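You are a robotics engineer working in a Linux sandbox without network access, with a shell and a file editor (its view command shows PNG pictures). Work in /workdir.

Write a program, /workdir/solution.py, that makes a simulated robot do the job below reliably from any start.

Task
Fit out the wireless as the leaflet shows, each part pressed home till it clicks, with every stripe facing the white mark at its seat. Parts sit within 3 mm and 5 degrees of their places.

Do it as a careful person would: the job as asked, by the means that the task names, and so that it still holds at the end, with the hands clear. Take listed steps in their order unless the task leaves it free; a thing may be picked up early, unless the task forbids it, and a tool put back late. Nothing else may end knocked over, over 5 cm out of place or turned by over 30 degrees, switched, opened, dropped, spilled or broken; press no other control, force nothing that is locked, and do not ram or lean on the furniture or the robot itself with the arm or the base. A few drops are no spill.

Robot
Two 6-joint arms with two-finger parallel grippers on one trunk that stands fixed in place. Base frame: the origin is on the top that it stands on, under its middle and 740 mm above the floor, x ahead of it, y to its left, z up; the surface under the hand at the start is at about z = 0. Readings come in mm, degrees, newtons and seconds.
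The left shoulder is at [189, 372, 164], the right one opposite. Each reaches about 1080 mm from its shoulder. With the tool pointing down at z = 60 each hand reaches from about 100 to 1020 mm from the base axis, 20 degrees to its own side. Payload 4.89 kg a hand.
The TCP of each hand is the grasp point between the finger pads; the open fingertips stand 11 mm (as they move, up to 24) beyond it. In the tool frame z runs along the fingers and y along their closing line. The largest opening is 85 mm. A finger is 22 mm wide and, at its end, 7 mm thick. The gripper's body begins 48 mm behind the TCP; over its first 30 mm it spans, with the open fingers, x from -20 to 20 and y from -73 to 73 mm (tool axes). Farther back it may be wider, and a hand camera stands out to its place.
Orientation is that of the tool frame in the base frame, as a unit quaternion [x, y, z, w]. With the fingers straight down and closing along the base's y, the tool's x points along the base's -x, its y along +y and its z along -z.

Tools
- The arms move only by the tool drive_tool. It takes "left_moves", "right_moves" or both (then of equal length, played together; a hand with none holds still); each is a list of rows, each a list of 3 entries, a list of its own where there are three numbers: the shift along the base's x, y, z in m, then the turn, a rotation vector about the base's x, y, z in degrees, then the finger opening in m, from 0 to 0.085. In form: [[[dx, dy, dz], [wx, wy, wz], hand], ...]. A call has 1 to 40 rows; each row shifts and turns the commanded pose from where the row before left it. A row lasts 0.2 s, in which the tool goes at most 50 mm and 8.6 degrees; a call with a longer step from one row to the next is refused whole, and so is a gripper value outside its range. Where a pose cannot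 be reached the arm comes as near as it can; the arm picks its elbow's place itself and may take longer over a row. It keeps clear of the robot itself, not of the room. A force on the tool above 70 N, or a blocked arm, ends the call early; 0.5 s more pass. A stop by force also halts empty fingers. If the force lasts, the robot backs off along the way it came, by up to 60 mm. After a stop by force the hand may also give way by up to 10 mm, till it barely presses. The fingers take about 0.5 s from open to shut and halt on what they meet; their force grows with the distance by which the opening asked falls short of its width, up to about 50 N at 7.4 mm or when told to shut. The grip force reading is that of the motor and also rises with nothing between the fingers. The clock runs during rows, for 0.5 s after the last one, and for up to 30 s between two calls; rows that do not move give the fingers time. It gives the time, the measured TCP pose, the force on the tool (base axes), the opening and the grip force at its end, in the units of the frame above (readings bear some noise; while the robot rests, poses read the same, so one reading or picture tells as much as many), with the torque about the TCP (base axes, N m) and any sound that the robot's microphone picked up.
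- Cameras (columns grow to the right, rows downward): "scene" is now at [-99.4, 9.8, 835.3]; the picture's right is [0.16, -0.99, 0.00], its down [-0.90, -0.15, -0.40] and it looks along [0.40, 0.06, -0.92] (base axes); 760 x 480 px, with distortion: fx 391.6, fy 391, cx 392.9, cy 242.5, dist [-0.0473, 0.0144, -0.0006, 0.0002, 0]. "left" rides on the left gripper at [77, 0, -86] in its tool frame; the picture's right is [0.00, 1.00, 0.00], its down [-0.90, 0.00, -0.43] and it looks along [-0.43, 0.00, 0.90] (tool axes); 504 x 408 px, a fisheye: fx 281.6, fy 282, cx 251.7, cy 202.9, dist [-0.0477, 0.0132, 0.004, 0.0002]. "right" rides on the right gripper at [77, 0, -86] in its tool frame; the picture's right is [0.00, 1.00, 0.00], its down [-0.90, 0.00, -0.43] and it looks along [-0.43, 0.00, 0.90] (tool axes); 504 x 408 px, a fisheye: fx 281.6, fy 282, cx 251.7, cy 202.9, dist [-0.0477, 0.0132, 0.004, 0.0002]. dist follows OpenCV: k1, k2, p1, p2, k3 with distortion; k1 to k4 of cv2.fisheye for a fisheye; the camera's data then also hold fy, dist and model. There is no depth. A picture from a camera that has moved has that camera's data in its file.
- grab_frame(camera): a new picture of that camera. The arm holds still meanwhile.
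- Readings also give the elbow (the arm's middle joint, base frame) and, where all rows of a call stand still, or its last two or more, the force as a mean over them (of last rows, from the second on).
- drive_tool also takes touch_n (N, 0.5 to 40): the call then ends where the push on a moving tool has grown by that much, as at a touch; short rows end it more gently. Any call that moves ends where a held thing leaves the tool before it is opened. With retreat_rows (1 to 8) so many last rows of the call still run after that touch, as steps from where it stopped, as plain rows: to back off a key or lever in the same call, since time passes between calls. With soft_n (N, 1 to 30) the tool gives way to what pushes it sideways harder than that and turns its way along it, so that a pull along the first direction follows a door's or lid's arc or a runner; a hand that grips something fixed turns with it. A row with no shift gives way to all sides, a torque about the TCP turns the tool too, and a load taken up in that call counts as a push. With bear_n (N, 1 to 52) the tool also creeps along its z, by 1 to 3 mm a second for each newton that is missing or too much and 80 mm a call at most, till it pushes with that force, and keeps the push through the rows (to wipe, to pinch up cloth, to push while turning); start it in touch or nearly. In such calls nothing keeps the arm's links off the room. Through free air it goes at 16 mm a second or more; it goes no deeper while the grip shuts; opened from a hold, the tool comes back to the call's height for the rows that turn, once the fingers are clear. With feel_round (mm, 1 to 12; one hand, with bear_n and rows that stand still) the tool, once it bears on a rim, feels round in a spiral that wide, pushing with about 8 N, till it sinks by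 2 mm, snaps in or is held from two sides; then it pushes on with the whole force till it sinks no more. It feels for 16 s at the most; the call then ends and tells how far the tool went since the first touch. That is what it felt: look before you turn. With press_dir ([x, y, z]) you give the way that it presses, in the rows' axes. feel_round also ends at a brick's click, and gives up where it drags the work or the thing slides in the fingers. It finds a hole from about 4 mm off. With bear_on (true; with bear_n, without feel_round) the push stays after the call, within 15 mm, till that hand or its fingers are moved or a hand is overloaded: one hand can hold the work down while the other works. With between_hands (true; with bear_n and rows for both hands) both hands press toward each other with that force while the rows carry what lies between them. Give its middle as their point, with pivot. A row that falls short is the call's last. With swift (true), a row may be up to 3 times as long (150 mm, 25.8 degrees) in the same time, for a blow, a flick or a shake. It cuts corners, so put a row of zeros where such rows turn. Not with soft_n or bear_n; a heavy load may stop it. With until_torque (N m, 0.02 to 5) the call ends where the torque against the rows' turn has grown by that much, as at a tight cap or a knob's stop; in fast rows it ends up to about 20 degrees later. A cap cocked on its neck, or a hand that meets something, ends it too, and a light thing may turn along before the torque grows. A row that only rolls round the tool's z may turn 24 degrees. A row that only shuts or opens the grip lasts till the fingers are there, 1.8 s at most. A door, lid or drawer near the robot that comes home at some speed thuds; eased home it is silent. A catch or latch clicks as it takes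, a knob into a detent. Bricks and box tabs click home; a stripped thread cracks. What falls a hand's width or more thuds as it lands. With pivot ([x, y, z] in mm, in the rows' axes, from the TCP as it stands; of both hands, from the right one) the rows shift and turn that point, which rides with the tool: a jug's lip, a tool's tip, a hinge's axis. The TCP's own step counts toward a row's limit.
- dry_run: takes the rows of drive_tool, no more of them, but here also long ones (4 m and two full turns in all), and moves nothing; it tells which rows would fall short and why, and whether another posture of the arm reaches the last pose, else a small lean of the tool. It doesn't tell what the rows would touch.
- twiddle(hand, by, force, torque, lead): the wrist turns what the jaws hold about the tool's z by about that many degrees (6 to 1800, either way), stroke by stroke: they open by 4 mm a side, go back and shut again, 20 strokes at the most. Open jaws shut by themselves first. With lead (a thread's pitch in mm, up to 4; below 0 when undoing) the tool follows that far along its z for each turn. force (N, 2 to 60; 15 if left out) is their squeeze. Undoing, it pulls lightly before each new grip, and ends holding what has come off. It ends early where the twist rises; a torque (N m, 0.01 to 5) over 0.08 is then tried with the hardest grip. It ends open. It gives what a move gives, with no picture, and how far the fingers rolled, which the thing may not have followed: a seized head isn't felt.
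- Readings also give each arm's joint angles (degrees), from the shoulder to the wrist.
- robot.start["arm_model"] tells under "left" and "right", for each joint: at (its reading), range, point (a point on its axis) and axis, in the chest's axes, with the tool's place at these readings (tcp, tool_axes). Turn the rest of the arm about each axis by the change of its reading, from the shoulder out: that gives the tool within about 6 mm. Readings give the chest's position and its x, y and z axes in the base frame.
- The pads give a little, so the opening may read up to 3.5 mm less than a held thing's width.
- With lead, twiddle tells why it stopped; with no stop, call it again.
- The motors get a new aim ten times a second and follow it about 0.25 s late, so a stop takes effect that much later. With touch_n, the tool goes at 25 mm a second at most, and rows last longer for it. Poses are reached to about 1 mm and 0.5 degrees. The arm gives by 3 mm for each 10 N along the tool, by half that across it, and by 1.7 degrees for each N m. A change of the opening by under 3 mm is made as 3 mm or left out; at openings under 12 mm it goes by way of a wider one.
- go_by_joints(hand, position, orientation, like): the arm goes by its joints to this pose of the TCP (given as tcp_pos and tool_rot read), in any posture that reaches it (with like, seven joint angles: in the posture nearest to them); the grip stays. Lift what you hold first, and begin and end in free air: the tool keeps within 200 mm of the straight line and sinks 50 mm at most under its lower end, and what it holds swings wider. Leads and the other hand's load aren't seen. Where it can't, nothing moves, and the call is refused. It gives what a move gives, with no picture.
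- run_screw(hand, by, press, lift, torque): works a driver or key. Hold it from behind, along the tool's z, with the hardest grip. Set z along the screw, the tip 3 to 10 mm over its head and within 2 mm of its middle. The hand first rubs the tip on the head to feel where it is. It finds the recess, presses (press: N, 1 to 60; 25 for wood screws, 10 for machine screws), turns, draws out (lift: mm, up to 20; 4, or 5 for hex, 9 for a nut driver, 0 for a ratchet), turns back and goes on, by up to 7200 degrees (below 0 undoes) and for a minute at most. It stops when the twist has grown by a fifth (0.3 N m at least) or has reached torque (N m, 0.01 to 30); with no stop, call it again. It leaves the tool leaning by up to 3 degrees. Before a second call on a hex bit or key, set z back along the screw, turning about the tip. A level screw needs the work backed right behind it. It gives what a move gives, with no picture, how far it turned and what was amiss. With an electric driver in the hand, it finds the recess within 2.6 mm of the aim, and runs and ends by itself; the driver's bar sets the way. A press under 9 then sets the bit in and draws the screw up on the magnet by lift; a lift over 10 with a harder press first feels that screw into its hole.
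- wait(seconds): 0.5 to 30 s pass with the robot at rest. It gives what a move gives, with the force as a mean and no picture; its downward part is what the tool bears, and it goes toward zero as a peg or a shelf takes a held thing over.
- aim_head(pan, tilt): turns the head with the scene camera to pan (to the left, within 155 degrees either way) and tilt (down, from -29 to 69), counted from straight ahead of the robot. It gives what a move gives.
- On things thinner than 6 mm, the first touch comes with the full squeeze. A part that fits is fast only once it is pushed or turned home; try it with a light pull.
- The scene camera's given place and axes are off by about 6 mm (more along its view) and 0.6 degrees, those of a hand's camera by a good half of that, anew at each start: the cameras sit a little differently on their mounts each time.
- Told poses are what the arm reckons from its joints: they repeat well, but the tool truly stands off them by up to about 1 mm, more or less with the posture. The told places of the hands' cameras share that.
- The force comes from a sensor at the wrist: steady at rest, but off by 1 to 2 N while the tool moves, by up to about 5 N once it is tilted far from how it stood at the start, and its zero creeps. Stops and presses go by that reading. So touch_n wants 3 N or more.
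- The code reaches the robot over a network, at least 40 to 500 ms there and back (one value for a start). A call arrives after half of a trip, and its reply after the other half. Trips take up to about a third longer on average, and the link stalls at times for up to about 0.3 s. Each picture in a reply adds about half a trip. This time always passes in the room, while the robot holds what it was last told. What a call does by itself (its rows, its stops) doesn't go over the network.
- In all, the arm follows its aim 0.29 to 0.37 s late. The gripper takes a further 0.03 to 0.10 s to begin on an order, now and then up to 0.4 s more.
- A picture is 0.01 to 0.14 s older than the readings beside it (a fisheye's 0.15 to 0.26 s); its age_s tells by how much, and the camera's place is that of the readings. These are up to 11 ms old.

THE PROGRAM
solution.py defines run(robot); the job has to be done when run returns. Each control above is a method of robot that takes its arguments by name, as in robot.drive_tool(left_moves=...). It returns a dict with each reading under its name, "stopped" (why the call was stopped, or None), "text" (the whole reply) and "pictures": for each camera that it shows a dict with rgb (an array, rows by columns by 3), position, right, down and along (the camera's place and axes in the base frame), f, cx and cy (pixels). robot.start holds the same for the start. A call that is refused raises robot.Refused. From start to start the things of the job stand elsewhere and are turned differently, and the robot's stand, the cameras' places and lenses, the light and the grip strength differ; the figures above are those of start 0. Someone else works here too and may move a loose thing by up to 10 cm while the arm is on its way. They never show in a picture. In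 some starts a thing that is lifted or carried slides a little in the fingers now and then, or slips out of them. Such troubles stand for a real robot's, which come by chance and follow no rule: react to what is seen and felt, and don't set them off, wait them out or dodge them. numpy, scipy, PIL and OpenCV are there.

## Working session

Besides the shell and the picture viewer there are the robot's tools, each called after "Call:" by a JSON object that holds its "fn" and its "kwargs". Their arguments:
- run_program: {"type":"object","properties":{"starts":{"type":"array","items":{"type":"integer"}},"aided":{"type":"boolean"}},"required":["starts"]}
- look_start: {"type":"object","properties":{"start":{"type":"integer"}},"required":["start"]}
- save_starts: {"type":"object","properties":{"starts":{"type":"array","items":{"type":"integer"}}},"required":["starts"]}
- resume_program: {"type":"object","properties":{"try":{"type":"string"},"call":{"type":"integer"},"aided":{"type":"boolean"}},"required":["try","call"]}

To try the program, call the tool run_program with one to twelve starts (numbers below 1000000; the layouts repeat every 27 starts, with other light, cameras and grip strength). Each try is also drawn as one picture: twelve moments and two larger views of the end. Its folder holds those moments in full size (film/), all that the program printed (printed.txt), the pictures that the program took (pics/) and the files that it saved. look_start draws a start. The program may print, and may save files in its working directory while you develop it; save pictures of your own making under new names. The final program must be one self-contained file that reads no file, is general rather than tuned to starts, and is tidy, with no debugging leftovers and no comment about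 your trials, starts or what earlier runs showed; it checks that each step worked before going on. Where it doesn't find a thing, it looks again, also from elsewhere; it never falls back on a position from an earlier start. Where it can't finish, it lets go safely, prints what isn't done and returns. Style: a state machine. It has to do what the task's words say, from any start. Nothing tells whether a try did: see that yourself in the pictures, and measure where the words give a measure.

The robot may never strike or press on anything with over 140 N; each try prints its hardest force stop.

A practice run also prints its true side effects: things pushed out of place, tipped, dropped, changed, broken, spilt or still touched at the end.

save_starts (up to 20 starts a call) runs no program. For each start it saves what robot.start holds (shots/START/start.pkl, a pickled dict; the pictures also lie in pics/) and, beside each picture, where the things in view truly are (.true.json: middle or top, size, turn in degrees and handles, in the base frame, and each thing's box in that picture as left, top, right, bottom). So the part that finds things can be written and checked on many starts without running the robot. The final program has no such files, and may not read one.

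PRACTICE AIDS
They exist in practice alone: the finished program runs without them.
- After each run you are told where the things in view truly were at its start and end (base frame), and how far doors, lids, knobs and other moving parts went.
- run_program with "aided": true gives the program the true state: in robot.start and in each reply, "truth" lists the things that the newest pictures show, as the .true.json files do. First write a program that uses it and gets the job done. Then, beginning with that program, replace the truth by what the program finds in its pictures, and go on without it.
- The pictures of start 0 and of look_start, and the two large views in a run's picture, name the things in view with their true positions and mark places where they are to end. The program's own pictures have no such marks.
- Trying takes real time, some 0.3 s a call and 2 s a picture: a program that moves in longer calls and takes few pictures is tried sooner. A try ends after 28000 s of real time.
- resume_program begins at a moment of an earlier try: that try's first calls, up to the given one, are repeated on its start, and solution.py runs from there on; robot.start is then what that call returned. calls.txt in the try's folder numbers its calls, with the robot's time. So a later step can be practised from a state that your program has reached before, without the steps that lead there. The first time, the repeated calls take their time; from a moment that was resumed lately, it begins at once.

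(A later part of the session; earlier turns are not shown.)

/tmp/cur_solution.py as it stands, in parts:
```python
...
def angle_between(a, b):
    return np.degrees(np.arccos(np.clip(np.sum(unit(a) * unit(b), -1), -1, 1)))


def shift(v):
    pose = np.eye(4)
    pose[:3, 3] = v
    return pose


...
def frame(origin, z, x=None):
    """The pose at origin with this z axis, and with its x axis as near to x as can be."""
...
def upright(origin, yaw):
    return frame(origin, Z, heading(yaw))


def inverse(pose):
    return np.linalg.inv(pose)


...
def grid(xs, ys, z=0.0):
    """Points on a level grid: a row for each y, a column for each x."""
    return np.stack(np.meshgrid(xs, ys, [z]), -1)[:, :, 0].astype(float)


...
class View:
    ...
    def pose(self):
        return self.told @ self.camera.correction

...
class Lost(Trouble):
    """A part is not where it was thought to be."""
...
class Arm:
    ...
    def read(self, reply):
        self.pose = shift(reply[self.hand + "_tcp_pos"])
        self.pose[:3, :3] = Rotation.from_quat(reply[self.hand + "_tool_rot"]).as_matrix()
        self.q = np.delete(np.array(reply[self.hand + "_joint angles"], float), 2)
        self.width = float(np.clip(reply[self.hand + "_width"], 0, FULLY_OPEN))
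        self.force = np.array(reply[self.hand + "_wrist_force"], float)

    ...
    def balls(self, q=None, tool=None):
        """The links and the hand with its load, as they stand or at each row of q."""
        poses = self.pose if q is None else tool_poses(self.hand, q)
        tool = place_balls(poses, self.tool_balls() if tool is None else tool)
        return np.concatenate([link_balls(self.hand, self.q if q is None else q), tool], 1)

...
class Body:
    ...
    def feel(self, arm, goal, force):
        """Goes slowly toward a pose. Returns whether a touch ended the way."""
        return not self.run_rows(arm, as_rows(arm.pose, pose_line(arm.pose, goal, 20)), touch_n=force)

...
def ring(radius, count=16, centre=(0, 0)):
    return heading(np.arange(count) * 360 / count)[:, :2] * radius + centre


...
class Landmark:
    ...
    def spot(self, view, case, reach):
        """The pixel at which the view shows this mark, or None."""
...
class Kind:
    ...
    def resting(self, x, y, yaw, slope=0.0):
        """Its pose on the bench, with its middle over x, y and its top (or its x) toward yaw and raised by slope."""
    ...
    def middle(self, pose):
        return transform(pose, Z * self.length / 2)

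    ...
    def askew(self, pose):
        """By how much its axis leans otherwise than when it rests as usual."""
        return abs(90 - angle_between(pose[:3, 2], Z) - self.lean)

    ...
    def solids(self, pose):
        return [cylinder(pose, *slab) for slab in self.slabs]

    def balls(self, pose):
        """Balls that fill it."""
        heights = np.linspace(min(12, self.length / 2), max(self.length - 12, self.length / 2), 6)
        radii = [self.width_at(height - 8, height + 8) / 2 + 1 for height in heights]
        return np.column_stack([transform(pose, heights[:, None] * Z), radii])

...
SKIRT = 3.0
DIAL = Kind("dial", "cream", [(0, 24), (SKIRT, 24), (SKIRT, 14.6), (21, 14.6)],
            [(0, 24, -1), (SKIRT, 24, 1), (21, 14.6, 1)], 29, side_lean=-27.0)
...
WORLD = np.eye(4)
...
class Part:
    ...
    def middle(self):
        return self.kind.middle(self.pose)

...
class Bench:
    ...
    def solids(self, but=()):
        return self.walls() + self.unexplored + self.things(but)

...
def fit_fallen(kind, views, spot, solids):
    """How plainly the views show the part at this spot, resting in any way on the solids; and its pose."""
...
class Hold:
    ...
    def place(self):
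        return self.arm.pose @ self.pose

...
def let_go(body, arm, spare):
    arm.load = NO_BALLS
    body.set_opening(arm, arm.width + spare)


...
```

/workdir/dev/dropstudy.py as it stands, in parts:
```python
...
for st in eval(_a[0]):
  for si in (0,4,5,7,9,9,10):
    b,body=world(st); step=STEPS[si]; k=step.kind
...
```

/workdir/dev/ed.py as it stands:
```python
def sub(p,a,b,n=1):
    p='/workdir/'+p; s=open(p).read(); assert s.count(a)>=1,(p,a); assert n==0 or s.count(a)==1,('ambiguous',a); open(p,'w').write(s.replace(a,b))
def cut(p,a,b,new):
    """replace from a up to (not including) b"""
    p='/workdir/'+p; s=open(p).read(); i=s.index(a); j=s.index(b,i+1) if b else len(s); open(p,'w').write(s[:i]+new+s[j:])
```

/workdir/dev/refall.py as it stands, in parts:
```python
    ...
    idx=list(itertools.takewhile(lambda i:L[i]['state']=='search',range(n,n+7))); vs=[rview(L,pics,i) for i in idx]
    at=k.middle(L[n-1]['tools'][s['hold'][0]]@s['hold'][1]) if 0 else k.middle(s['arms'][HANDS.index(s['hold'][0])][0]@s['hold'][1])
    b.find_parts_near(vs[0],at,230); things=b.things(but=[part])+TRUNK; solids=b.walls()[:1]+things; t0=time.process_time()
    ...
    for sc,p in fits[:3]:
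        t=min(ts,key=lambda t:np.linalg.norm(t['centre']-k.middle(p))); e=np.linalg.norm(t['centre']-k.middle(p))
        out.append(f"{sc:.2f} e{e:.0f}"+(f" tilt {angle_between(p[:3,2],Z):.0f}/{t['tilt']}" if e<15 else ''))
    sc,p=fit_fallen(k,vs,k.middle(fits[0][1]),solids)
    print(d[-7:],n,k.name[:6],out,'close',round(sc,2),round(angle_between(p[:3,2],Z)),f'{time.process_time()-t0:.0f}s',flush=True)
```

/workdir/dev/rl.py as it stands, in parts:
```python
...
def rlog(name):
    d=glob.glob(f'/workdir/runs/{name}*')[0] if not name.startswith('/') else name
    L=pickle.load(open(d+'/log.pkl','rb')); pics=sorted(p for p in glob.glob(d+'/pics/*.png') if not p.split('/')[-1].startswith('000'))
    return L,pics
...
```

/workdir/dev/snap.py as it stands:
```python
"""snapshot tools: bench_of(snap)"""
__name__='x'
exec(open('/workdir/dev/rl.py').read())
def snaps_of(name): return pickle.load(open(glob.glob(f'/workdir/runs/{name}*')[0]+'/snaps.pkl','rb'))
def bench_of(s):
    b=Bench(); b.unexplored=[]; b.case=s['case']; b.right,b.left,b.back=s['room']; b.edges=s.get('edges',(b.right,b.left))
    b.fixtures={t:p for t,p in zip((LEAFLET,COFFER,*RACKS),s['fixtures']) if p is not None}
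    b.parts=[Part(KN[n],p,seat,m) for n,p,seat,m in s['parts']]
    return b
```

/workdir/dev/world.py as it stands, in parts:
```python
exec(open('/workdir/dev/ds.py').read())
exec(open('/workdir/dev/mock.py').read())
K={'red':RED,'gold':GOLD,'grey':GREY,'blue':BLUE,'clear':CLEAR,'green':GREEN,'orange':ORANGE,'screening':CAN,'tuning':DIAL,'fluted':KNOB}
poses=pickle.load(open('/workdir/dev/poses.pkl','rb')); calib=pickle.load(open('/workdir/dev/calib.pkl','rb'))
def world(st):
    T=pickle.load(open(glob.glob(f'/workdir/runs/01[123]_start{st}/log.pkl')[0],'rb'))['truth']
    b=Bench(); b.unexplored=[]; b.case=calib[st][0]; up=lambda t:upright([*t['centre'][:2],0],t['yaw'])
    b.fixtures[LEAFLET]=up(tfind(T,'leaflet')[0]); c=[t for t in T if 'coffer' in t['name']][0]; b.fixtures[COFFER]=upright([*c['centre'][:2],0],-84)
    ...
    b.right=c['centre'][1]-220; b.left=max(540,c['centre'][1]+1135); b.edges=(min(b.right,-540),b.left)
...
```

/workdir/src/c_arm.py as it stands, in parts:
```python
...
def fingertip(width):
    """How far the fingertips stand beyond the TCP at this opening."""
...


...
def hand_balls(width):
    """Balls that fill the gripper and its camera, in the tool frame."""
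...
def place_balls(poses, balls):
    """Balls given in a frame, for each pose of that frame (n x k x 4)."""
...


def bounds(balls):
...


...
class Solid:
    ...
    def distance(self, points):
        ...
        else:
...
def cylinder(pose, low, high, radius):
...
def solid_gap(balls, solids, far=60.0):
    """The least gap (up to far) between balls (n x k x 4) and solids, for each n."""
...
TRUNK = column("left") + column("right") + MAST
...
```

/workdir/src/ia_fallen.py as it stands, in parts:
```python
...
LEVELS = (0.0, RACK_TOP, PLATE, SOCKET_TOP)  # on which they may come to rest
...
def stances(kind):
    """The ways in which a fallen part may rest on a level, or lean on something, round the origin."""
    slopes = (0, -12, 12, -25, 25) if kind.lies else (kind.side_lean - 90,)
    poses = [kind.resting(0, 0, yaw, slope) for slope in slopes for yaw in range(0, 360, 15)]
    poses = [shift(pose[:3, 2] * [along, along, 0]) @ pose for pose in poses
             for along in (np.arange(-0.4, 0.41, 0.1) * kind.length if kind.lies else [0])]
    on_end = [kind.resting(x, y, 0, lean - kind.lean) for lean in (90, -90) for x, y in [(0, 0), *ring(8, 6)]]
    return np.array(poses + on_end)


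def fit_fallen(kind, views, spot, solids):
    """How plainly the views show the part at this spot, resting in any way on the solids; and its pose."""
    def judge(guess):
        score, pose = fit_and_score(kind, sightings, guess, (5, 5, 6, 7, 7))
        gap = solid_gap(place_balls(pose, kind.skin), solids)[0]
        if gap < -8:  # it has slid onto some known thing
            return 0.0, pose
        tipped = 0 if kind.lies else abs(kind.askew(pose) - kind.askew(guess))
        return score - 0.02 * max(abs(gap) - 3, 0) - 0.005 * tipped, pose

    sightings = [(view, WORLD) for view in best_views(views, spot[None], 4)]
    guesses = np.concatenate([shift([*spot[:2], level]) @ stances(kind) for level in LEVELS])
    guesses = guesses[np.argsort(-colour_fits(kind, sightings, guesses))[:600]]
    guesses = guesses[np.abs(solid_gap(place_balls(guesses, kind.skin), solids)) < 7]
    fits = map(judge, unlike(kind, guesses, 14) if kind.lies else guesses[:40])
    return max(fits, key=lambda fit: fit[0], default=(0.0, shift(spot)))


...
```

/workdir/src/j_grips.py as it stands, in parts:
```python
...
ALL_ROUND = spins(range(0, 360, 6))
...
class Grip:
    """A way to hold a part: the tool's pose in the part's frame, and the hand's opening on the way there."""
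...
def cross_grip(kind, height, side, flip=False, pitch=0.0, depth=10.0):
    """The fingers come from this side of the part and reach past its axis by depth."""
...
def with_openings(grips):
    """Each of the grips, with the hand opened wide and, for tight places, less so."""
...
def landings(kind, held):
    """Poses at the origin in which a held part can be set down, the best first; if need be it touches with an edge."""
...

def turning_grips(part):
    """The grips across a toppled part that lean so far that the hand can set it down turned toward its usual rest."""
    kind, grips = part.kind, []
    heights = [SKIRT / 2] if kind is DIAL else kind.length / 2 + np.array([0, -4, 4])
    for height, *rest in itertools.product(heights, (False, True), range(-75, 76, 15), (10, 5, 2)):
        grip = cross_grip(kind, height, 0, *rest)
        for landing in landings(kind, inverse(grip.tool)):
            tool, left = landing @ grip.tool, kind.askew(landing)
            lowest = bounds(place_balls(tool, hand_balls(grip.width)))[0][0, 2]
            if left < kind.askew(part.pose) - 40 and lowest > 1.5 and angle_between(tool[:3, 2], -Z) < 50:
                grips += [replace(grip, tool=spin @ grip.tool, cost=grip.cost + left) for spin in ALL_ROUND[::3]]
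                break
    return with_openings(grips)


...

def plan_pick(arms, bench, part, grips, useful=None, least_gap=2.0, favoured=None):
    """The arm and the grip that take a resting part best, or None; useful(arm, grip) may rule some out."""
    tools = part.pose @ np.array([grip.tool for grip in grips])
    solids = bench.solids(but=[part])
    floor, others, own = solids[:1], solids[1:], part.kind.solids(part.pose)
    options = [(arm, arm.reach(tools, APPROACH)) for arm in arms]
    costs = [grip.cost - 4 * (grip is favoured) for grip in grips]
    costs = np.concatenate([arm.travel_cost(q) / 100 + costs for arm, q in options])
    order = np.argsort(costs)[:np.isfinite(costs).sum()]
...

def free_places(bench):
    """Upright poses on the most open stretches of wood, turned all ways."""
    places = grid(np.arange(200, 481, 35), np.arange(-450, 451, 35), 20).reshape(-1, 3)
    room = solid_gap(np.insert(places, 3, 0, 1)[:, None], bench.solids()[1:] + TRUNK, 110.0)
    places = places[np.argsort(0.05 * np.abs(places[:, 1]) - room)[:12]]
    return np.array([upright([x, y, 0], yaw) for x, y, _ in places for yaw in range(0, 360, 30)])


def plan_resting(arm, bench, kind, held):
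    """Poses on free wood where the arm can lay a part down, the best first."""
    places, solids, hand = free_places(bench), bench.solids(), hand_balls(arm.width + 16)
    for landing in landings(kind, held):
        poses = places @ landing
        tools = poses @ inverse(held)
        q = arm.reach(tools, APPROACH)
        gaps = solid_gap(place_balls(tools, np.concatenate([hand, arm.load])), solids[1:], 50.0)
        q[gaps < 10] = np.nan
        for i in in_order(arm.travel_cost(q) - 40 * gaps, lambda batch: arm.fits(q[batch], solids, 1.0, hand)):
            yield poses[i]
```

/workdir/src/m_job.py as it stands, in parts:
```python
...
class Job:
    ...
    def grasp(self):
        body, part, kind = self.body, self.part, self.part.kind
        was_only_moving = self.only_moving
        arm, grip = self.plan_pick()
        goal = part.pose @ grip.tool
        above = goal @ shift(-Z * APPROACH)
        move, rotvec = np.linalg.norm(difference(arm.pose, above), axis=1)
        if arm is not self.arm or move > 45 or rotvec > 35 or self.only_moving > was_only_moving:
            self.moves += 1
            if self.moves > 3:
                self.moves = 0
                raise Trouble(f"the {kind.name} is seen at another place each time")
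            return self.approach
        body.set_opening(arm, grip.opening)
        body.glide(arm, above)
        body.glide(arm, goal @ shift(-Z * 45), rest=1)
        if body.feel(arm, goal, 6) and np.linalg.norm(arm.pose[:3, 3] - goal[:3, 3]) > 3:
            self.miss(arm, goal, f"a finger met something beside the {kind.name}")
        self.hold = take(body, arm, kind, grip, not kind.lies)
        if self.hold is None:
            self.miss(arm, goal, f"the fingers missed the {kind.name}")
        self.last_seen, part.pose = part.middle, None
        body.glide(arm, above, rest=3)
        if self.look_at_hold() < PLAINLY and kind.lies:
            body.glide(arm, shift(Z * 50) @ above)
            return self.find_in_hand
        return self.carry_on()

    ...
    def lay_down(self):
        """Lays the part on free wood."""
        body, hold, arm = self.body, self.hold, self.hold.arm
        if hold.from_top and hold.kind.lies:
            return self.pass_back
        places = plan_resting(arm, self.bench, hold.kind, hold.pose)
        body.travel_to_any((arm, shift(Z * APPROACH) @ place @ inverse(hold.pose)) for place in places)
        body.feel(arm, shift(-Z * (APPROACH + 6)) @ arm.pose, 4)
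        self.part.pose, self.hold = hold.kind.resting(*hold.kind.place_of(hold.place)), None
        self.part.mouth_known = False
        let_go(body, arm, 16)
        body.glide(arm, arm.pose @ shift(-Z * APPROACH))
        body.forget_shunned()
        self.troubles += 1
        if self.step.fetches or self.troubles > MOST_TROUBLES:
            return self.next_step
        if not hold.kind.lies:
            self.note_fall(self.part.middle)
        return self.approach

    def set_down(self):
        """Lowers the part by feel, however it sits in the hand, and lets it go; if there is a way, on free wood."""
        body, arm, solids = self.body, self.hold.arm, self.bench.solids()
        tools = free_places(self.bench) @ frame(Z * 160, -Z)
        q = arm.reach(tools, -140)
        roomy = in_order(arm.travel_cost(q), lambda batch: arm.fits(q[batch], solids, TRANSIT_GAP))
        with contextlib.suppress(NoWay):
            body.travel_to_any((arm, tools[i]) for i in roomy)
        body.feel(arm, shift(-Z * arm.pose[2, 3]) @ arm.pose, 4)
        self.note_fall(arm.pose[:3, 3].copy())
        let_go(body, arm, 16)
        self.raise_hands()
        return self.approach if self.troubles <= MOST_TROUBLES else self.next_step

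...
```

```bash
cd /workdir && cat > /tmp/t/e4.py <<'E'
exec(open('/workdir/dev/ed.py').read())
cut('src/j_grips.py','def turning_grips(part):','def plan_pick(arms, bench','''def stray_grips(kind):
    """Grips from one side on a part that may rest in any way: across it or, if it is short, from end to end."""
    heights = [SKIRT / 2] if kind is DIAL else kind.length / 2 + np.array([0, -4, 4])
    for height, *rest in itertools.product(heights, (False, True), range(-90, 91, 15), (10, 5, 2)):
        yield cross_grip(kind, height, 0, *rest)
    for x, depth in itertools.product((Y, -Y), (6, 1, -4)) if not kind.lies else ():
        tool = frame(Z * kind.length / 2, -X, x) @ shift(Z * (depth - fingertip(kind.length)))
        yield Grip(tool, kind.length, kind.length + 22, 6 - depth)


def from_all_sides(grips):
    return with_openings([replace(grip, tool=spin @ grip.tool) for grip in grips for spin in ALL_ROUND[::3]])


def turning_grips(part):
    """The grips on a toppled part with which the hand can set it down turned toward its usual rest."""
    kind, grips = part.kind, []
    for grip in stray_grips(kind):
        for landing in landings(kind, inverse(grip.tool)):
            tool, left = landing @ grip.tool, kind.askew(landing)
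            lowest = bounds(place_balls(tool, hand_balls(grip.width)))[0][0, 2]
            if left < kind.askew(part.pose) - 40 and lowest > 1.5 and angle_between(tool[:3, 2], -Z) < 50:
                grips.append(replace(grip, cost=grip.cost + left))
                break
    return from_all_sides(grips)


@lru_cache(1)
def freeing_grips(kind):
    """Grips that only serve to bring a part out of a tight place."""
    return from_all_sides(stray_grips(kind))


''')
cut('src/j_grips.py','def free_places(bench):','def plan_resting','''def free_places(bench, old_place):
    """Upright poses on the most open stretches of wood, turned all ways; not at the old place or by a shoulder."""
    places = np.insert(grid(np.arange(200, 481, 35), np.arange(-450, 451, 35), 20).reshape(-1, 1, 3), 3, 0, 2)
    room = solid_gap(places, bench.solids()[1:] + [cylinder(shift(old_place), -200, 200, 1)], 110.0)
    costs = 0.05 * np.abs(places[:, 0, 1]) - room - 0.5 * solid_gap(places, TRUNK, 220.0)
    return np.array([upright([x, y, 0], yaw) for x, y, *_ in places[np.argsort(costs)[:12], 0]
                     for yaw in range(0, 360, 30)])


''')
sub('src/j_grips.py','def plan_resting(arm, bench, kind, held):','def plan_resting(arm, bench, kind, held, old_place):')
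sub('src/j_grips.py','places, solids, hand = free_places(bench), ','places, solids, hand = free_places(bench, old_place), ')
sub('src/m_job.py','plan_resting(arm, self.bench, hold.kind, hold.pose)','plan_resting(arm, self.bench, hold.kind, hold.pose, self.last_seen)')
sub('src/m_job.py','free_places(self.bench) @','free_places(self.bench, self.last_seen) @')
sub('src/m_job.py','''        self.last_seen, part.pose = part.middle, None
''','''        if part.astray and body.feel(arm, goal @ shift(-Z * 20), 7):
            self.hold = None
            let_go(body, arm, 12)
            raise Lost(f"what was taken for the {kind.name} does not come up")
        self.last_seen, part.pose = part.middle, None
''')
sub('src/ia_fallen.py','''        if gap < -8:  # it has slid onto some known thing
''','''        if gap < -8 or min(solid.distance(kind.middle(pose)) for solid in solids) < 2:  # that is some known thing
''')
E
python3 /tmp/t/e4.py; grep -n "def solid_gap" -A22 src/c_arm.py;  grep -n "def distance" -A12 src/c_arm.py; grep -n "def cylinder" -A5 src/c_arm.py; grep -n "plan_resting\|free_places" dev/*.py dev/*.txt
```

```text
177:def solid_gap(balls, solids, far=60.0):
178-    """The least gap (up to far) between balls (n x k x 4) and solids, for each n."""
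179-    gap = np.full(len(balls), far)
180-    low, high = bounds(balls)
181-    for solid in solids:
182-        centre, extent = solid.pose[:3, 3], np.abs(solid.pose[:3, :3]) @ solid.half
183-        near = np.all((low < centre + extent + far) & (high > centre - extent - far), 1)
184-        if near.any():
185-            gaps = solid.distance(balls[near, :, :3]) - balls[near, :, 3]
186-            gap[near] = np.minimum(gap[near], gaps.min(1))
187-    return gap
188-
189-
190-def column(hand):
191-    foot = shift([SHOULDER[0], SHOULDER[1] * (-1 if hand == "left" else 1), 0])
192-    return [cylinder(foot, 0, 100, 76), cylinder(foot, 0, 240, 62)]
193-
194-
195-MAST = [cylinder(np.eye(4), 0, 30, 40), cylinder(frame([10, 0, 0], [-0.23, 0, 1]), 0, 880, 25),
196-        box(np.eye(4), [-125, 0, 850], [130, 100, 110])]
197-TRUNK = column("left") + column("right") + MAST
198-COLUMN_BALLS = np.concatenate([beads([60, y, 25], [60, y, 190], 7, 60) for y in (-420, 420)]
199-                              + [beads([15, 0, 30], [-60, 0, 400], 9, 38)])
152:    def distance(self, points):
153-        p = np.abs((points - self.pose[:3, 3]) @ self.pose[:3, :3])
154-        if self.round:
155-            p = np.stack([np.hypot(p[..., 0], p[..., 1]), p[..., 2]], -1) - self.half[1:]
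156-        else:
157-            p = p - self.half
158-        return np.linalg.norm(np.maximum(p, 0), axis=-1) + np.minimum(p.max(-1), 0)
159-
160-    def hides(self, eye, points):
161-        """Whether the box stands between the eye and the points."""
162-        start = (points - self.pose[:3, 3]) @ self.pose[:3, :3]
163-        way = (eye - points) @ self.pose[:3, :3] + 1e-9
164-        middle, spread = -start / way, np.abs(self.half / way)
173:def cylinder(pose, low, high, radius):
174-    return Solid(pose @ shift(Z * (low + high) / 2), (radius, radius, (high - low) / 2), True)
175-
176-
177-def solid_gap(balls, solids, far=60.0):
178-    """The least gap (up to far) between balls (n x k x 4) and solids, for each n."""
dev/dropstudy.py:34:                how+=' rest' if first(1,plan_resting(arm,b,k,held)) else ' NOREST'
```

```bash
cd /workdir && sed -i 's/plan_resting(arm,b,k,held)/plan_resting(arm,b,k,held,part.middle)/' dev/dropstudy.py && (K="dial knob clear valve" OMP_NUM_THREADS=1 timeout 570 python3 dev/refall.py 040 > /tmp/t/r0.txt 2>&1 & K="dial knob clear valve" OMP_NUM_THREADS=1 timeout 570 python3 dev/refall.py 025 026 027 028 029 03 > /tmp/t/r1.txt 2>&1; wait); cat /tmp/t/r0.txt /tmp/t/r1.txt
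```

```text
Traceback (most recent call last):
  File "/workdir/dev/refall.py", line 13, in <module>
    b.find_parts_near(vs[0],at,230); things=b.things(but=[part])+TRUNK; solids=b.walls()[:1]+things; t0=time.process_time()
                      ~~^^^
IndexError: list index out of range
start53 97 dial ['0.66 e1 tilt 1/0', '0.66 e1 tilt 1/0', '0.32 e180'] close 0.63 1 18s
start53 112 knob ['0.70 e227', '0.64 e100', '0.63 e23'] close 0.69 169 15s
start53 129 knob ['1.15 e2 tilt 180/180', '1.15 e2 tilt 180/180', '0.81 e113'] close 1.1 179 18s
start54 86 dial ['0.75 e2 tilt 16/21', '0.33 e192', '0.27 e215'] close 0.74 18 10s
start54 111 knob ['0.99 e2 tilt 2/0', '0.99 e2 tilt 2/0', '0.76 e158'] close 0.98 2 17s
start54 125 knob ['0.84 e2 tilt 0/0', '0.80 e107', '0.63 e58'] close 0.84 0 18s
start55 20 clear  ['0.70 e1 tilt 87/85', '0.70 e1 tilt 86/85', '0.70 e1 tilt 86/85'] close 0.7 85 12s
start55 106 dial ['0.81 e2 tilt 14/19', '0.46 e242'] close 0.81 15 6s
start55 120 knob ['0.79 e3 tilt 6/0', '0.66 e109', '0.58 e176'] close 0.86 2 19s
start55 134 knob ['0.77 e3 tilt 98/0', '0.69 e90', '0.65 e76'] close 0.8 2 18s
start56 83 dial ['0.64 e9 tilt 122/0', '0.48 e6 tilt 15/0', '0.41 e259'] close 0.63 2 21s
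start56 100 knob ['1.00 e2 tilt 91/89', '0.54 e231', '0.37 e184'] close 0.92 93 13s
start56 139 knob ['1.00 e2 tilt 1/0', '1.00 e2 tilt 1/0', '0.65 e188'] close 0.98 1 14s
start56 147 knob ['1.00 e2 tilt 1/0', '1.00 e2 tilt 1/0', '0.67 e179'] close 0.96 3 20s
start57 84 dial ['0.77 e1 tilt 2/0', '0.77 e1 tilt 2/0', '0.42 e233'] close 0.61 6 19s
start57 100 knob ['0.83 e1 tilt 93/89', '0.82 e1 tilt 87/89', '0.59 e280'] close 1.1 86 18s
start57 123 knob ['1.04 e1 tilt 88/89', '0.68 e115', '0.57 e139'] close 0.99 89 15s
start58 85 dial ['0.87 e1 tilt 4/5', '0.62 e230', '0.38 e139'] close 0.84 4 9s
start58 101 knob ['0.64 e128', '0.53 e182', '0.42 e221'] close 0.61 96 18s
start58 157 knob ['0.79 e2 tilt 177/180', '0.71 e93', '0.69 e99'] close 0.73 178 18s
start63 134 dial ['0.71 e2 tilt 3/0', '0.71 e2 tilt 2/0', '0.14 e40'] close 0.66 4 14s
start92 71 clear  ['0.78 e1 tilt 87/85', '0.78 e1 tilt 87/85', '0.65 e236'] close 0.75 88 9s
start92 150 clear  ['0.67 e1 tilt 88/85', '0.60 e277', '0.54 e165'] close 0.63 88 10s
tart127 63 clear  ['0.87 e3 tilt 89/85', '0.87 e3 tilt 88/85', '0.87 e3 tilt 88/85'] close 0.85 86 10s
Traceback (most recent call last):
  File "/workdir/dev/refall.py", line 6, in <module>
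    L,pics=rlog(d)
           ~~~~^^^
  File "<string>", line 7, in rlog
FileNotFoundError: [Errno 2] No such file or directory: '/workdir/runs/037_start139/log.pkl'
```

```bash
cd /workdir && python3 - <<'E'
exec(open('/workdir/dev/ed.py').read())
sub('dev/refall.py',"  L,pics=rlog(d)\n","  if not os.path.exists(d+'/log.pkl'): continue\n  L,pics=rlog(d)\n")
sub('dev/refall.py',"    at=k.middle(","    if len(vs)<4 or not s['hold']: continue\n    at=k.middle(")
sub('dev/refall.py',"        t=min(ts,","        if not ts: out.append(f'{sc:.2f} ?'); continue\n        t=min(ts,")
sub('dev/refall.py',"    print(d[-7:],n,k.name[:6],out,","    loose=[t for t in ts if abs(t['centre'][2]-63)>1.5]; t=min(loose,key=lambda t:np.linalg.norm(t['centre']-at)) if loose else None\n    if t:\n        st,pt=fit_fallen(k,vs,np.array(t['centre'],float),solids); out.append(f\"|at truth {st:.2f} tilt {angle_between(pt[:3,2],Z):.0f}/{t['tilt']} z{t['centre'][2]:.0f}\")\n    print(d[-7:],n,k.name[:6],out,")
E
(K="dial knob" OMP_NUM_THREADS=1 timeout 570 python3 dev/refall.py 040 > /tmp/t/r0.txt 2>&1 & K="dial knob" OMP_NUM_THREADS=1 timeout 570 python3 dev/refall.py 025 > /tmp/t/r1.txt 2>&1; wait); cat /tmp/t/r0.txt /tmp/t/r1.txt
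```

```text
tart121 41 dial ['0.61 e1 tilt 110/42', '0.58 e9 tilt 3/42', '0.34 e49', '|at truth 0.42 tilt 110/42 z24'] close 0.46 111 20s
tart121 63 knob ['0.84 e261', '0.77 e2 tilt 87/90', '0.77 e2 tilt 93/90', '|at truth 0.98 tilt 86/90 z13'] close 0.88 90 27s
tart121 95 knob ['0.78 e76', '0.73 e19', '0.69 e110', '|at truth 0.95 tilt 91/89 z13'] close 0.42 87 21s
tart127 41 dial ['0.89 e0 tilt 124/123', '0.53 e9 tilt 177/123', '0.18 e40', '|at truth 0.87 tilt 124/123 z18'] close 0.87 124 13s
tart127 67 knob ['0.99 e2 tilt 3/0', '0.66 e184', '0.62 e138', '|at truth 0.97 tilt 6/0 z9'] close 0.97 6 21s
tart127 84 knob ['1.10 e1 tilt 178/180', '1.09 e1 tilt 178/180', '0.73 e96', '|at truth 1.02 tilt 178/180 z9'] close 1.02 178 21s
tart127 102 knob ['0.97 e1 tilt 92/89', '0.97 e1 tilt 93/89', '0.43 e331', '|at truth 0.89 tilt 90/89 z13'] close 0.9 90 23s
tart131 41 dial ['0.75 e1 tilt 2/0', '0.74 e1 tilt 2/0', '0.36 e50', '|at truth 0.68 tilt 3/0 z11'] close 0.68 1 25s
tart131 56 knob ['0.53 e186', '0.51 e137', '0.49 e1 tilt 175/154', '|at truth 0.47 tilt 176/154 z13'] close 0.29 77 21s
tart131 149 knob ['0.43 e221', '0.39 e137', '0.37 e136', '|at truth 0.36 tilt 97/4 z82'] close 0.5 173 19s
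tart134 41 dial ['0.98 ?', '0.97 ?', '0.46 ?'] close 0.97 179 15s
tart134 119 knob ['0.96 e1 tilt 91/90', '0.96 e1 tilt 91/90', '0.46 e29', '|at truth 1.04 tilt 91/90 z13'] close 1.04 91 28s
tart134 142 knob ['1.11 e2 tilt 177/180', '0.81 e120', '0.41 e203', '|at truth 0.95 tilt 177/180 z9'] close 0.95 176 18s
tart148 42 dial ['0.93 e1 tilt 2/0', '0.33 e39', '0.21 e200', '|at truth 0.84 tilt 2/0 z33'] close 0.82 1 17s
tart148 59 knob ['1.12 e3 tilt 178/180', '0.63 e17', '0.46 e286', '|at truth 1.06 tilt 179/180 z9'] close 1.06 179 21s
tart148 91 knob ['1.14 e1 tilt 89/89', '1.14 e1 tilt 88/89', '0.73 e71', '|at truth 1.13 tilt 88/89 z13'] close 1.13 88 18s
tart150 41 dial ['0.60 e3 tilt 3/0', '0.60 e3 tilt 4/0', '0.26 e153', '|at truth 0.55 tilt 2/0 z11'] close 0.54 2 18s
tart150 57 knob ['1.12 e1 tilt 178/180', '1.12 e1 tilt 178/180', '0.59 e184', '|at truth 1.08 tilt 178/180 z9'] close 1.08 178 21s
tart150 98 knob ['0.96 e2 tilt 90/89', '0.87 e95', '0.72 e118', '|at truth 1.06 tilt 88/89 z13'] close 1.07 89 20s
start53 97 dial ['0.66 e1 tilt 1/0', '0.66 e1 tilt 1/0', '0.32 e180', '|at truth 0.64 tilt 1/0 z11'] close 0.63 1 20s
start53 112 knob ['0.70 e227', '0.64 e100', '0.63 e23', '|at truth 0.77 tilt 180/180 z9'] close 0.69 169 17s
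start53 129 knob ['1.15 e2 tilt 180/180', '1.15 e2 tilt 180/180', '0.81 e113', '|at truth 1.10 tilt 179/180 z9'] close 1.1 179 24s
start54 86 dial ['0.75 e2 tilt 16/21', '0.33 e192', '0.27 e215', '|at truth 0.74 tilt 18/21 z69'] close 0.74 18 15s
start54 111 knob ['0.99 e2 tilt 2/0', '0.99 e2 tilt 2/0', '0.76 e158', '|at truth 0.97 tilt 2/0 z9'] close 0.98 2 24s
start54 125 knob ['0.84 e2 tilt 0/0', '0.80 e107', '0.63 e58', '|at truth 0.84 tilt 0/0 z59'] close 0.84 0 24s
start55 106 dial ['0.81 e2 tilt 14/19', '0.46 e242', '|at truth 0.81 tilt 15/19 z68'] close 0.81 15 15s
start55 120 knob ['0.79 e3 tilt 6/0', '0.66 e109', '0.58 e176', '|at truth 0.86 tilt 2/0 z59'] close 0.86 2 22s
start55 134 knob ['0.77 e3 tilt 98/0', '0.69 e90', '0.65 e76', '|at truth 0.80 tilt 2/0 z59'] close 0.8 2 17s
start56 83 dial ['0.64 e9 tilt 122/0', '0.48 e6 tilt 15/0', '0.41 e259', '|at truth 0.67 tilt 2/0 z11'] close 0.63 2 23s
start56 100 knob ['1.00 e2 tilt 91/89', '0.54 e231', '0.37 e184', '|at truth 0.35 tilt 89/0 z9'] close 0.92 93 23s
start56 139 knob ['1.00 e2 tilt 1/0', '1.00 e2 tilt 1/0', '0.65 e188', '|at truth 0.98 tilt 1/0 z9'] close 0.98 1 24s
start56 147 knob ['1.00 e2 tilt 1/0', '1.00 e2 tilt 1/0', '0.67 e179', '|at truth 0.96 tilt 3/0 z9'] close 0.96 3 19s
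start57 84 dial ['0.77 e1 tilt 2/0', '0.77 e1 tilt 2/0', '0.42 e233', '|at truth 0.61 tilt 3/0 z11'] close 0.61 6 19s
start57 100 knob ['0.83 e1 tilt 93/89', '0.82 e1 tilt 87/89', '0.59 e280', '|at truth 1.10 tilt 86/89 z13'] close 1.1 86 25s
start57 123 knob ['1.04 e1 tilt 88/89', '0.68 e115', '0.57 e139', '|at truth 1.00 tilt 89/89 z13'] close 0.99 89 20s
start58 85 dial ['0.87 e1 tilt 4/5', '0.62 e230', '0.38 e139'] close 0.84 4 12s
start58 101 knob ['0.64 e128', '0.53 e182', '0.42 e221', '|at truth 0.75 tilt 86/90 z13'] close 0.61 96 22s
start58 157 knob ['0.79 e2 tilt 177/180', '0.71 e93', '0.69 e99', '|at truth 0.74 tilt 178/180 z9'] close 0.73 178 23s
```

```bash
cd /workdir && cp src/ia_fallen.py /tmp/t/ia_old.py && python3 - <<'E'
exec(open('/workdir/dev/ed.py').read())
cut('src/ia_fallen.py','@lru_cache(1)\ndef stances','def fit_fallen','''@lru_cache(2)
def stances(kind, propped):
    """The ways in which a fallen part may rest on a level round the origin, by itself or propped on something."""
    if kind.lies:
        slopes, alongs = (-12, 12, -25, 25) if propped else (0,), np.arange(-0.4, 0.41, 0.1) * kind.length
    else:
        slopes, alongs = (-25, -45, -135, -155) if propped else (kind.side_lean - 90,), [0]
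    poses = [kind.resting(0, 0, yaw, slope) for slope in slopes for yaw in range(0, 360, 15)]
    poses = [shift(pose[:3, 2] * [along, along, 0]) @ pose for pose in poses for along in alongs]
    on_end = [kind.resting(x, y, 0, lean - kind.lean) for lean in (90, -90) for x, y in [(0, 0), *ring(8, 6)]]
    return np.array(poses + on_end * (not propped))


''')
sub('src/ia_fallen.py','''    guesses = np.concatenate([shift([*spot[:2], level]) @ stances(kind) for level in LEVELS])
''','''    free, propped = (np.concatenate([shift([*spot[:2], level]) @ stances(kind, each) for level in LEVELS])
                     for each in (False, True))
    lifted = place_balls(shift(Z * 8) @ propped, kind.balls(WORLD))
    guesses = np.concatenate([free, propped[solid_gap(lifted, solids[1:]) < 15]])
''')
E
grep -n "^import\|^from" src/a_base.py; (K="dial knob" OMP_NUM_THREADS=1 timeout 570 python3 dev/refall.py 040 > /tmp/t/r0.txt 2>&1 & K="dial knob" OMP_NUM_THREADS=1 timeout 570 python3 dev/refall.py 025 > /tmp/t/r1.txt 2>&1; wait); cat /tmp/t/r0.txt /tmp/t/r1.txt
```

```text
9:import contextlib
10:import copy
11:import heapq
12:import itertools
13:from dataclasses import dataclass, replace
14:from functools import cached_property, lru_cache, partial
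16:import cv2
17:import numpy as np
18:from scipy.optimize import least_squares
19:from scipy.sparse.csgraph import dijkstra
20:from scipy.spatial.transform import Rotation
tart121 41 dial ['0.72 e0 tilt 46/42', '0.72 e1 tilt 47/42', '0.40 e36', '|at truth 0.65 tilt 44/42 z24'] close 0.65 44 24s
tart121 63 knob ['0.84 e261', '0.77 e2 tilt 87/90', '0.77 e2 tilt 93/90', '|at truth 0.98 tilt 86/90 z13'] close 0.92 135 22s
tart121 95 knob ['0.73 e19', '0.69 e110', '0.63 e78', '|at truth 0.95 tilt 91/89 z13'] close 0.0 35 17s
tart127 41 dial ['0.89 e0 tilt 124/123', '0.53 e9 tilt 177/123', '0.18 e40', '|at truth 0.87 tilt 124/123 z18'] close 0.87 124 16s
tart127 67 knob ['0.99 e2 tilt 3/0', '0.67 e203', '0.65 e185', '|at truth 0.97 tilt 6/0 z9'] close 0.97 6 18s
tart127 84 knob ['1.10 e1 tilt 178/180', '1.09 e1 tilt 178/180', '0.73 e96', '|at truth 1.02 tilt 178/180 z9'] close 1.02 178 20s
tart127 102 knob ['0.97 e1 tilt 92/89', '0.97 e1 tilt 93/89', '0.66 e327', '|at truth 0.89 tilt 90/89 z13'] close 0.9 90 23s
tart131 41 dial ['0.65 e1 tilt 4/0', '0.65 e1 tilt 4/0', '0.36 e51', '|at truth 0.63 tilt 6/0 z11'] close 0.59 3 24s
tart131 56 knob ['0.53 e186', '0.51 e2 tilt 156/154', '0.51 e137', '|at truth 0.47 tilt 176/154 z13'] close 0.29 77 20s
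tart131 149 knob ['0.70 e47', '0.43 e221', '0.39 e139', '|at truth 0.46 tilt 135/4 z82'] close 0.46 135 19s
tart134 41 dial ['0.97 ?', '0.90 ?', '0.40 ?'] close 0.97 179 14s
tart134 119 knob ['0.81 e1 tilt 89/90', '0.72 e1 tilt 25/90', '0.46 e29', '|at truth 0.74 tilt 89/90 z13'] close 0.67 162 23s
tart134 142 knob ['1.10 e2 tilt 177/180', '0.77 e119', '0.56 e198', '|at truth 0.93 tilt 168/180 z9'] close 0.93 168 21s
tart148 42 dial ['0.93 e1 tilt 2/0', '0.23 e170', '0.23 e26', '|at truth 0.84 tilt 2/0 z33'] close 0.82 1 22s
tart148 59 knob ['1.11 e3 tilt 177/180', '0.56 e17', '0.52 e95', '|at truth 1.05 tilt 179/180 z9'] close 1.06 179 24s
tart148 91 knob ['1.14 e1 tilt 89/89', '1.14 e1 tilt 88/89', '0.73 e71', '|at truth 1.13 tilt 88/89 z13'] close 1.13 88 25s
tart150 41 dial ['0.60 e3 tilt 3/0', '0.60 e3 tilt 4/0', '0.26 e153', '|at truth 0.55 tilt 2/0 z11'] close 0.54 2 15s
tart150 57 knob ['1.12 e1 tilt 178/180', '1.07 e1 tilt 170/180', '0.60 e205', '|at truth 1.08 tilt 178/180 z9'] close 1.08 178 16s
tart150 98 knob ['0.96 e2 tilt 90/89', '0.87 e97', '0.77 e117', '|at truth 1.06 tilt 88/89 z13'] close 1.07 89 20s
start53 97 dial ['0.66 e1 tilt 1/0', '0.66 e1 tilt 1/0', '0.32 e277', '|at truth 0.64 tilt 1/0 z11'] close 0.63 1 26s
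start53 112 knob ['0.65 e284', '0.63 e23', '0.57 e96', '|at truth 0.77 tilt 180/180 z9'] close 0.0 18 24s
start53 129 knob ['1.15 e2 tilt 180/180', '1.15 e2 tilt 180/180', '0.74 e112', '|at truth 1.10 tilt 179/180 z9'] close 1.1 179 26s
start54 86 dial ['0.75 e2 tilt 16/21', '0.32 e182', '0.27 e215', '|at truth 0.81 tilt 18/21 z69'] close 0.81 18 20s
start54 111 knob ['0.99 e2 tilt 2/0', '0.99 e2 tilt 2/0', '0.76 e158', '|at truth 0.97 tilt 2/0 z9'] close 0.98 2 28s
start54 125 knob ['0.84 e2 tilt 0/0', '0.81 e104', '0.62 e54', '|at truth 0.84 tilt 0/0 z59'] close 0.84 0 17s
start55 106 dial ['0.80 e2 tilt 14/19', '0.41 e240', '|at truth 0.85 tilt 16/19 z68'] close 0.84 16 14s
start55 120 knob ['0.78 e2 tilt 11/0', '0.66 e109', '0.58 e176', '|at truth 0.86 tilt 2/0 z59'] close 0.86 2 21s
start55 134 knob ['0.72 e0 tilt 100/0', '0.71 e93', '0.60 e256', '|at truth 0.75 tilt 102/0 z59'] close 0.75 102 20s
start56 83 dial ['0.64 e9 tilt 122/0', '0.48 e6 tilt 15/0', '0.30 e270', '|at truth 0.67 tilt 2/0 z11'] close 0.63 2 22s
start56 100 knob ['1.00 e2 tilt 91/89', '0.55 e183', '0.54 e231', '|at truth 0.00 tilt 159/0 z9'] close 0.92 93 20s
start56 139 knob ['1.00 e2 tilt 1/0', '1.00 e2 tilt 1/0', '0.66 e188', '|at truth 0.98 tilt 1/0 z9'] close 0.98 1 24s
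start56 147 knob ['1.00 e2 tilt 1/0', '1.00 e2 tilt 1/0', '0.78 e179', '|at truth 0.96 tilt 3/0 z9'] close 0.96 3 23s
start57 84 dial ['0.77 e1 tilt 2/0', '0.77 e1 tilt 2/0', '0.44 e234', '|at truth 0.61 tilt 3/0 z11'] close 0.61 6 20s
start57 100 knob ['0.83 e1 tilt 93/89', '0.82 e1 tilt 87/89', '0.52 e79', '|at truth 1.10 tilt 86/89 z13'] close 1.1 86 16s
start57 123 knob ['1.04 e1 tilt 88/89', '0.81 e115', '0.60 e142', '|at truth 1.00 tilt 89/89 z13'] close 0.99 89 14s
start58 85 dial ['0.87 e1 tilt 4/5', '0.62 e229', '0.32 e145'] close 0.84 4 9s
start58 101 knob ['0.63 e129', '0.52 e184', '0.49 e40', '|at truth 0.39 tilt 23/90 z13'] close 0.6 125 19s
start58 157 knob ['0.79 e1 tilt 160/180', '0.77 e94', '0.69 e99', '|at truth 0.73 tilt 178/180 z9'] close 0.74 178 14s
```

```bash
cd /workdir && cp /tmp/t/ia_old.py src/ia_fallen.py && python3 - <<'E'
exec(open('/workdir/dev/ed.py').read())
sub('src/ia_fallen.py','if kind.lies else (kind.side_lean - 90,)','if kind.lies else (kind.side_lean - 90,) + (-40,) * (kind is DIAL)')
sub('src/ia_fallen.py','guesses[:40]','guesses[:64]')
E
(K="dial" OMP_NUM_THREADS=1 timeout 570 python3 dev/refall.py 040 > /tmp/t/r0.txt 2>&1 & K="dial" OMP_NUM_THREADS=1 timeout 570 python3 dev/refall.py 025 026 > /tmp/t/r1.txt 2>&1; wait); cat /tmp/t/r0.txt /tmp/t/r1.txt; sed -n 20,50p src/ia_fallen.py
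```

```text
tart121 41 dial ['0.70 e1 tilt 39/42', '0.68 e1 tilt 46/42', '0.34 e49', '|at truth 0.64 tilt 44/42 z24'] close 0.64 44 31s
tart127 41 dial ['0.89 e0 tilt 124/123', '0.53 e9 tilt 177/123', '0.21 e38', '|at truth 0.87 tilt 124/123 z18'] close 0.87 124 19s
tart131 41 dial ['0.75 e1 tilt 2/0', '0.74 e1 tilt 2/0', '0.46 e223', '|at truth 0.68 tilt 3/0 z11'] close 0.68 1 31s
tart134 41 dial ['0.98 ?', '0.97 ?', '0.46 ?'] close 0.97 179 15s
tart148 42 dial ['0.93 e1 tilt 2/0', '0.33 e39', '0.21 e168', '|at truth 0.84 tilt 2/0 z33'] close 0.82 1 25s
tart150 41 dial ['0.60 e3 tilt 3/0', '0.60 e3 tilt 4/0', '0.26 e153', '|at truth 0.55 tilt 2/0 z11'] close 0.54 2 22s
start53 97 dial ['0.66 e1 tilt 1/0', '0.66 e1 tilt 1/0', '0.29 e279', '|at truth 0.64 tilt 1/0 z11'] close 0.63 1 34s
start54 86 dial ['0.75 e2 tilt 16/21', '0.36 e195', '0.28 e210', '|at truth 0.74 tilt 18/21 z69'] close 0.74 18 15s
start55 106 dial ['0.81 e2 tilt 14/19', '0.46 e242', '|at truth 0.81 tilt 15/19 z68'] close 0.81 15 17s
start56 83 dial ['0.64 e9 tilt 122/0', '0.48 e6 tilt 15/0', '0.45 e260', '|at truth 0.67 tilt 2/0 z11'] close 0.63 2 33s
start57 84 dial ['0.77 e1 tilt 2/0', '0.77 e1 tilt 2/0', '0.42 e233', '|at truth 0.61 tilt 3/0 z11'] close 0.61 6 22s
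start58 85 dial ['0.87 e1 tilt 4/5', '0.62 e230', '0.38 e139'] close 0.84 4 15s
start63 134 dial ['0.71 e2 tilt 3/0', '0.71 e2 tilt 2/0', '0.14 e34', '|at truth 0.64 tilt 4/0 z11'] close 0.66 4 17s
    points = points[solid_gap(np.insert(points, 3, 0, 1)[:, None], things) > 6]
    while len(points):
        yield points[0]
        points = points[np.linalg.norm(points[:, :2] - points[0, :2], axis=1) > 40]


@lru_cache(1)
def stances(kind):
    """The ways in which a fallen part may rest on a level, or lean on something, round the origin."""
    slopes = (0, -12, 12, -25, 25) if kind.lies else (kind.side_lean - 90,) + (-40,) * (kind is DIAL)
    poses = [kind.resting(0, 0, yaw, slope) for slope in slopes for yaw in range(0, 360, 15)]
    poses = [shift(pose[:3, 2] * [along, along, 0]) @ pose for pose in poses
             for along in (np.arange(-0.4, 0.41, 0.1) * kind.length if kind.lies else [0])]
    on_end = [kind.resting(x, y, 0, lean - kind.lean) for lean in (90, -90) for x, y in [(0, 0), *ring(8, 6)]]
    return np.array(poses + on_end)


def fit_fallen(kind, views, spot, solids):
    """How plainly the views show the part at this spot, resting in any way on the solids; and its pose."""
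    def judge(guess):
        score, pose = fit_and_score(kind, sightings, guess, (5, 5, 6, 7, 7))
        gap = solid_gap(place_balls(pose, kind.skin), solids)[0]
        if gap < -8 or min(solid.distance(kind.middle(pose)) for solid in solids) < 2:  # that is some known thing
            return 0.0, pose
        tipped = 0 if kind.lies else abs(kind.askew(pose) - kind.askew(guess))
        return score - 0.02 * max(abs(gap) - 3, 0) - 0.005 * tipped, pose

    sightings = [(view, WORLD) for view in best_views(views, spot[None], 4)]
    guesses = np.concatenate([shift([*spot[:2], level]) @ stances(kind) for level in LEVELS])
    guesses = guesses[np.argsort(-colour_fits(kind, sightings, guesses))[:600]]
    guesses = guesses[np.abs(solid_gap(place_balls(guesses, kind.skin), solids)) < 7]
```

```bash
cd /workdir && sed -i 's/for si in (0,4,5,7,9,9,10)/for si in (5,9,9,9,10,10)/' dev/dropstudy.py; (OMP_NUM_THREADS=1 timeout 560 python3 dev/dropstudy.py "[0,5,11,15]" 5 > /tmp/t/d0.txt 2>&1 & OMP_NUM_THREADS=1 timeout 560 python3 dev/dropstudy.py "[3,8,20,24]" 5 1 > /tmp/t/d1.txt 2>&1; wait); cat /tmp/t/d0.txt /tmp/t/d1.txt
```

```text
0 knob [487. 137.  13.] 90 case [ -3. 151.  13.] 4.1s 8.9s
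5 dial [120. 338.  10.] 180 case [-50. 313.  11.] 2.7s 3.4s
5 knob [106. 343.   9.] 0 case [-61. 321.   9.] 1.0s 6.0s
15 green coil [ 448. -153.   16.] 0 case [-11. 111.  16.] 8.2s 15.3s
15 dial [ 159. -449.   10.] 180 case [ 283. -178.   11.] 2.2s 3.1s
dial {'usual2.0': 9}
dial on case {'usual2.0': 3}
dial toppled {'usual2.0': 32, 'usual-1.5': 1, 'none': 2, 'none free2.0 rest': 1, 'usual-5.0 free2.0 rest': 1}
dial toppled on case {'usual2.0': 10, 'none free2.0 rest': 1}
green coil {'usual2.0': 11, 'none': 1}
green coil on case {'usual2.0': 3}
green coil toppled {'usual2.0': 3}
green coil toppled on case {'usual2.0': 2}
knob {'usual-1.5': 2, 'usual2.0': 9, 'none': 1}
knob on case {'usual2.0': 4, 'usual-5.0 free-5.0 rest': 1, 'usual-1.5': 1}
knob toppled {'usual2.0': 13, 'none': 1, 'usual-1.5': 1, 'none free2.0 NOREST': 2}
knob toppled on case {'usual2.0': 5}
20 knob [ 459. -195.    9.] 180 case [ 45. 109.   9.] 4.9s 19.9s
20 knob [451. -96.  13.] 90 case [-54. 106.  13.] 5.9s 10.9s
20 knob [ 459. -136.   13.] 90 case [-13. 112.  13.] 7.4s 13.1s
24 knob [ 43. -32.  13.] 90 case [ -30. -168.   13.] 10.3s 18.4s
24 knob [  96. -335.    9.] 0 case [ 274. -121.    9.] 1.8s 9.6s
dial {'usual2.0': 7}
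dial on case {'usual2.0': 4}
dial toppled {'usual2.0': 28, 'none free2.0 rest': 3, 'usual-5.0 free2.0 rest': 1, 'usual-1.5': 2}
dial toppled on case {'usual2.0': 12, 'usual-5.0 free-1.5 rest': 1, 'usual-1.5': 1, 'none free2.0 rest': 1}
green coil {'usual2.0': 17, 'usual-1.5': 1}
green coil toppled on case {'usual2.0': 2}
knob {'usual2.0': 5, 'usual-1.5': 1, 'usual-5.0 free-5.0 rest': 1, 'none free-5.0 rest': 1, 'none': 1}
knob on case {'usual2.0': 3}
knob toppled {'usual2.0': 15, 'usual-5.0 free-5.0 rest': 1, 'usual-1.5': 1, 'none': 4, 'usual-5.0 free2.0 NOREST': 1}
knob toppled on case {'usual2.0': 6}
```

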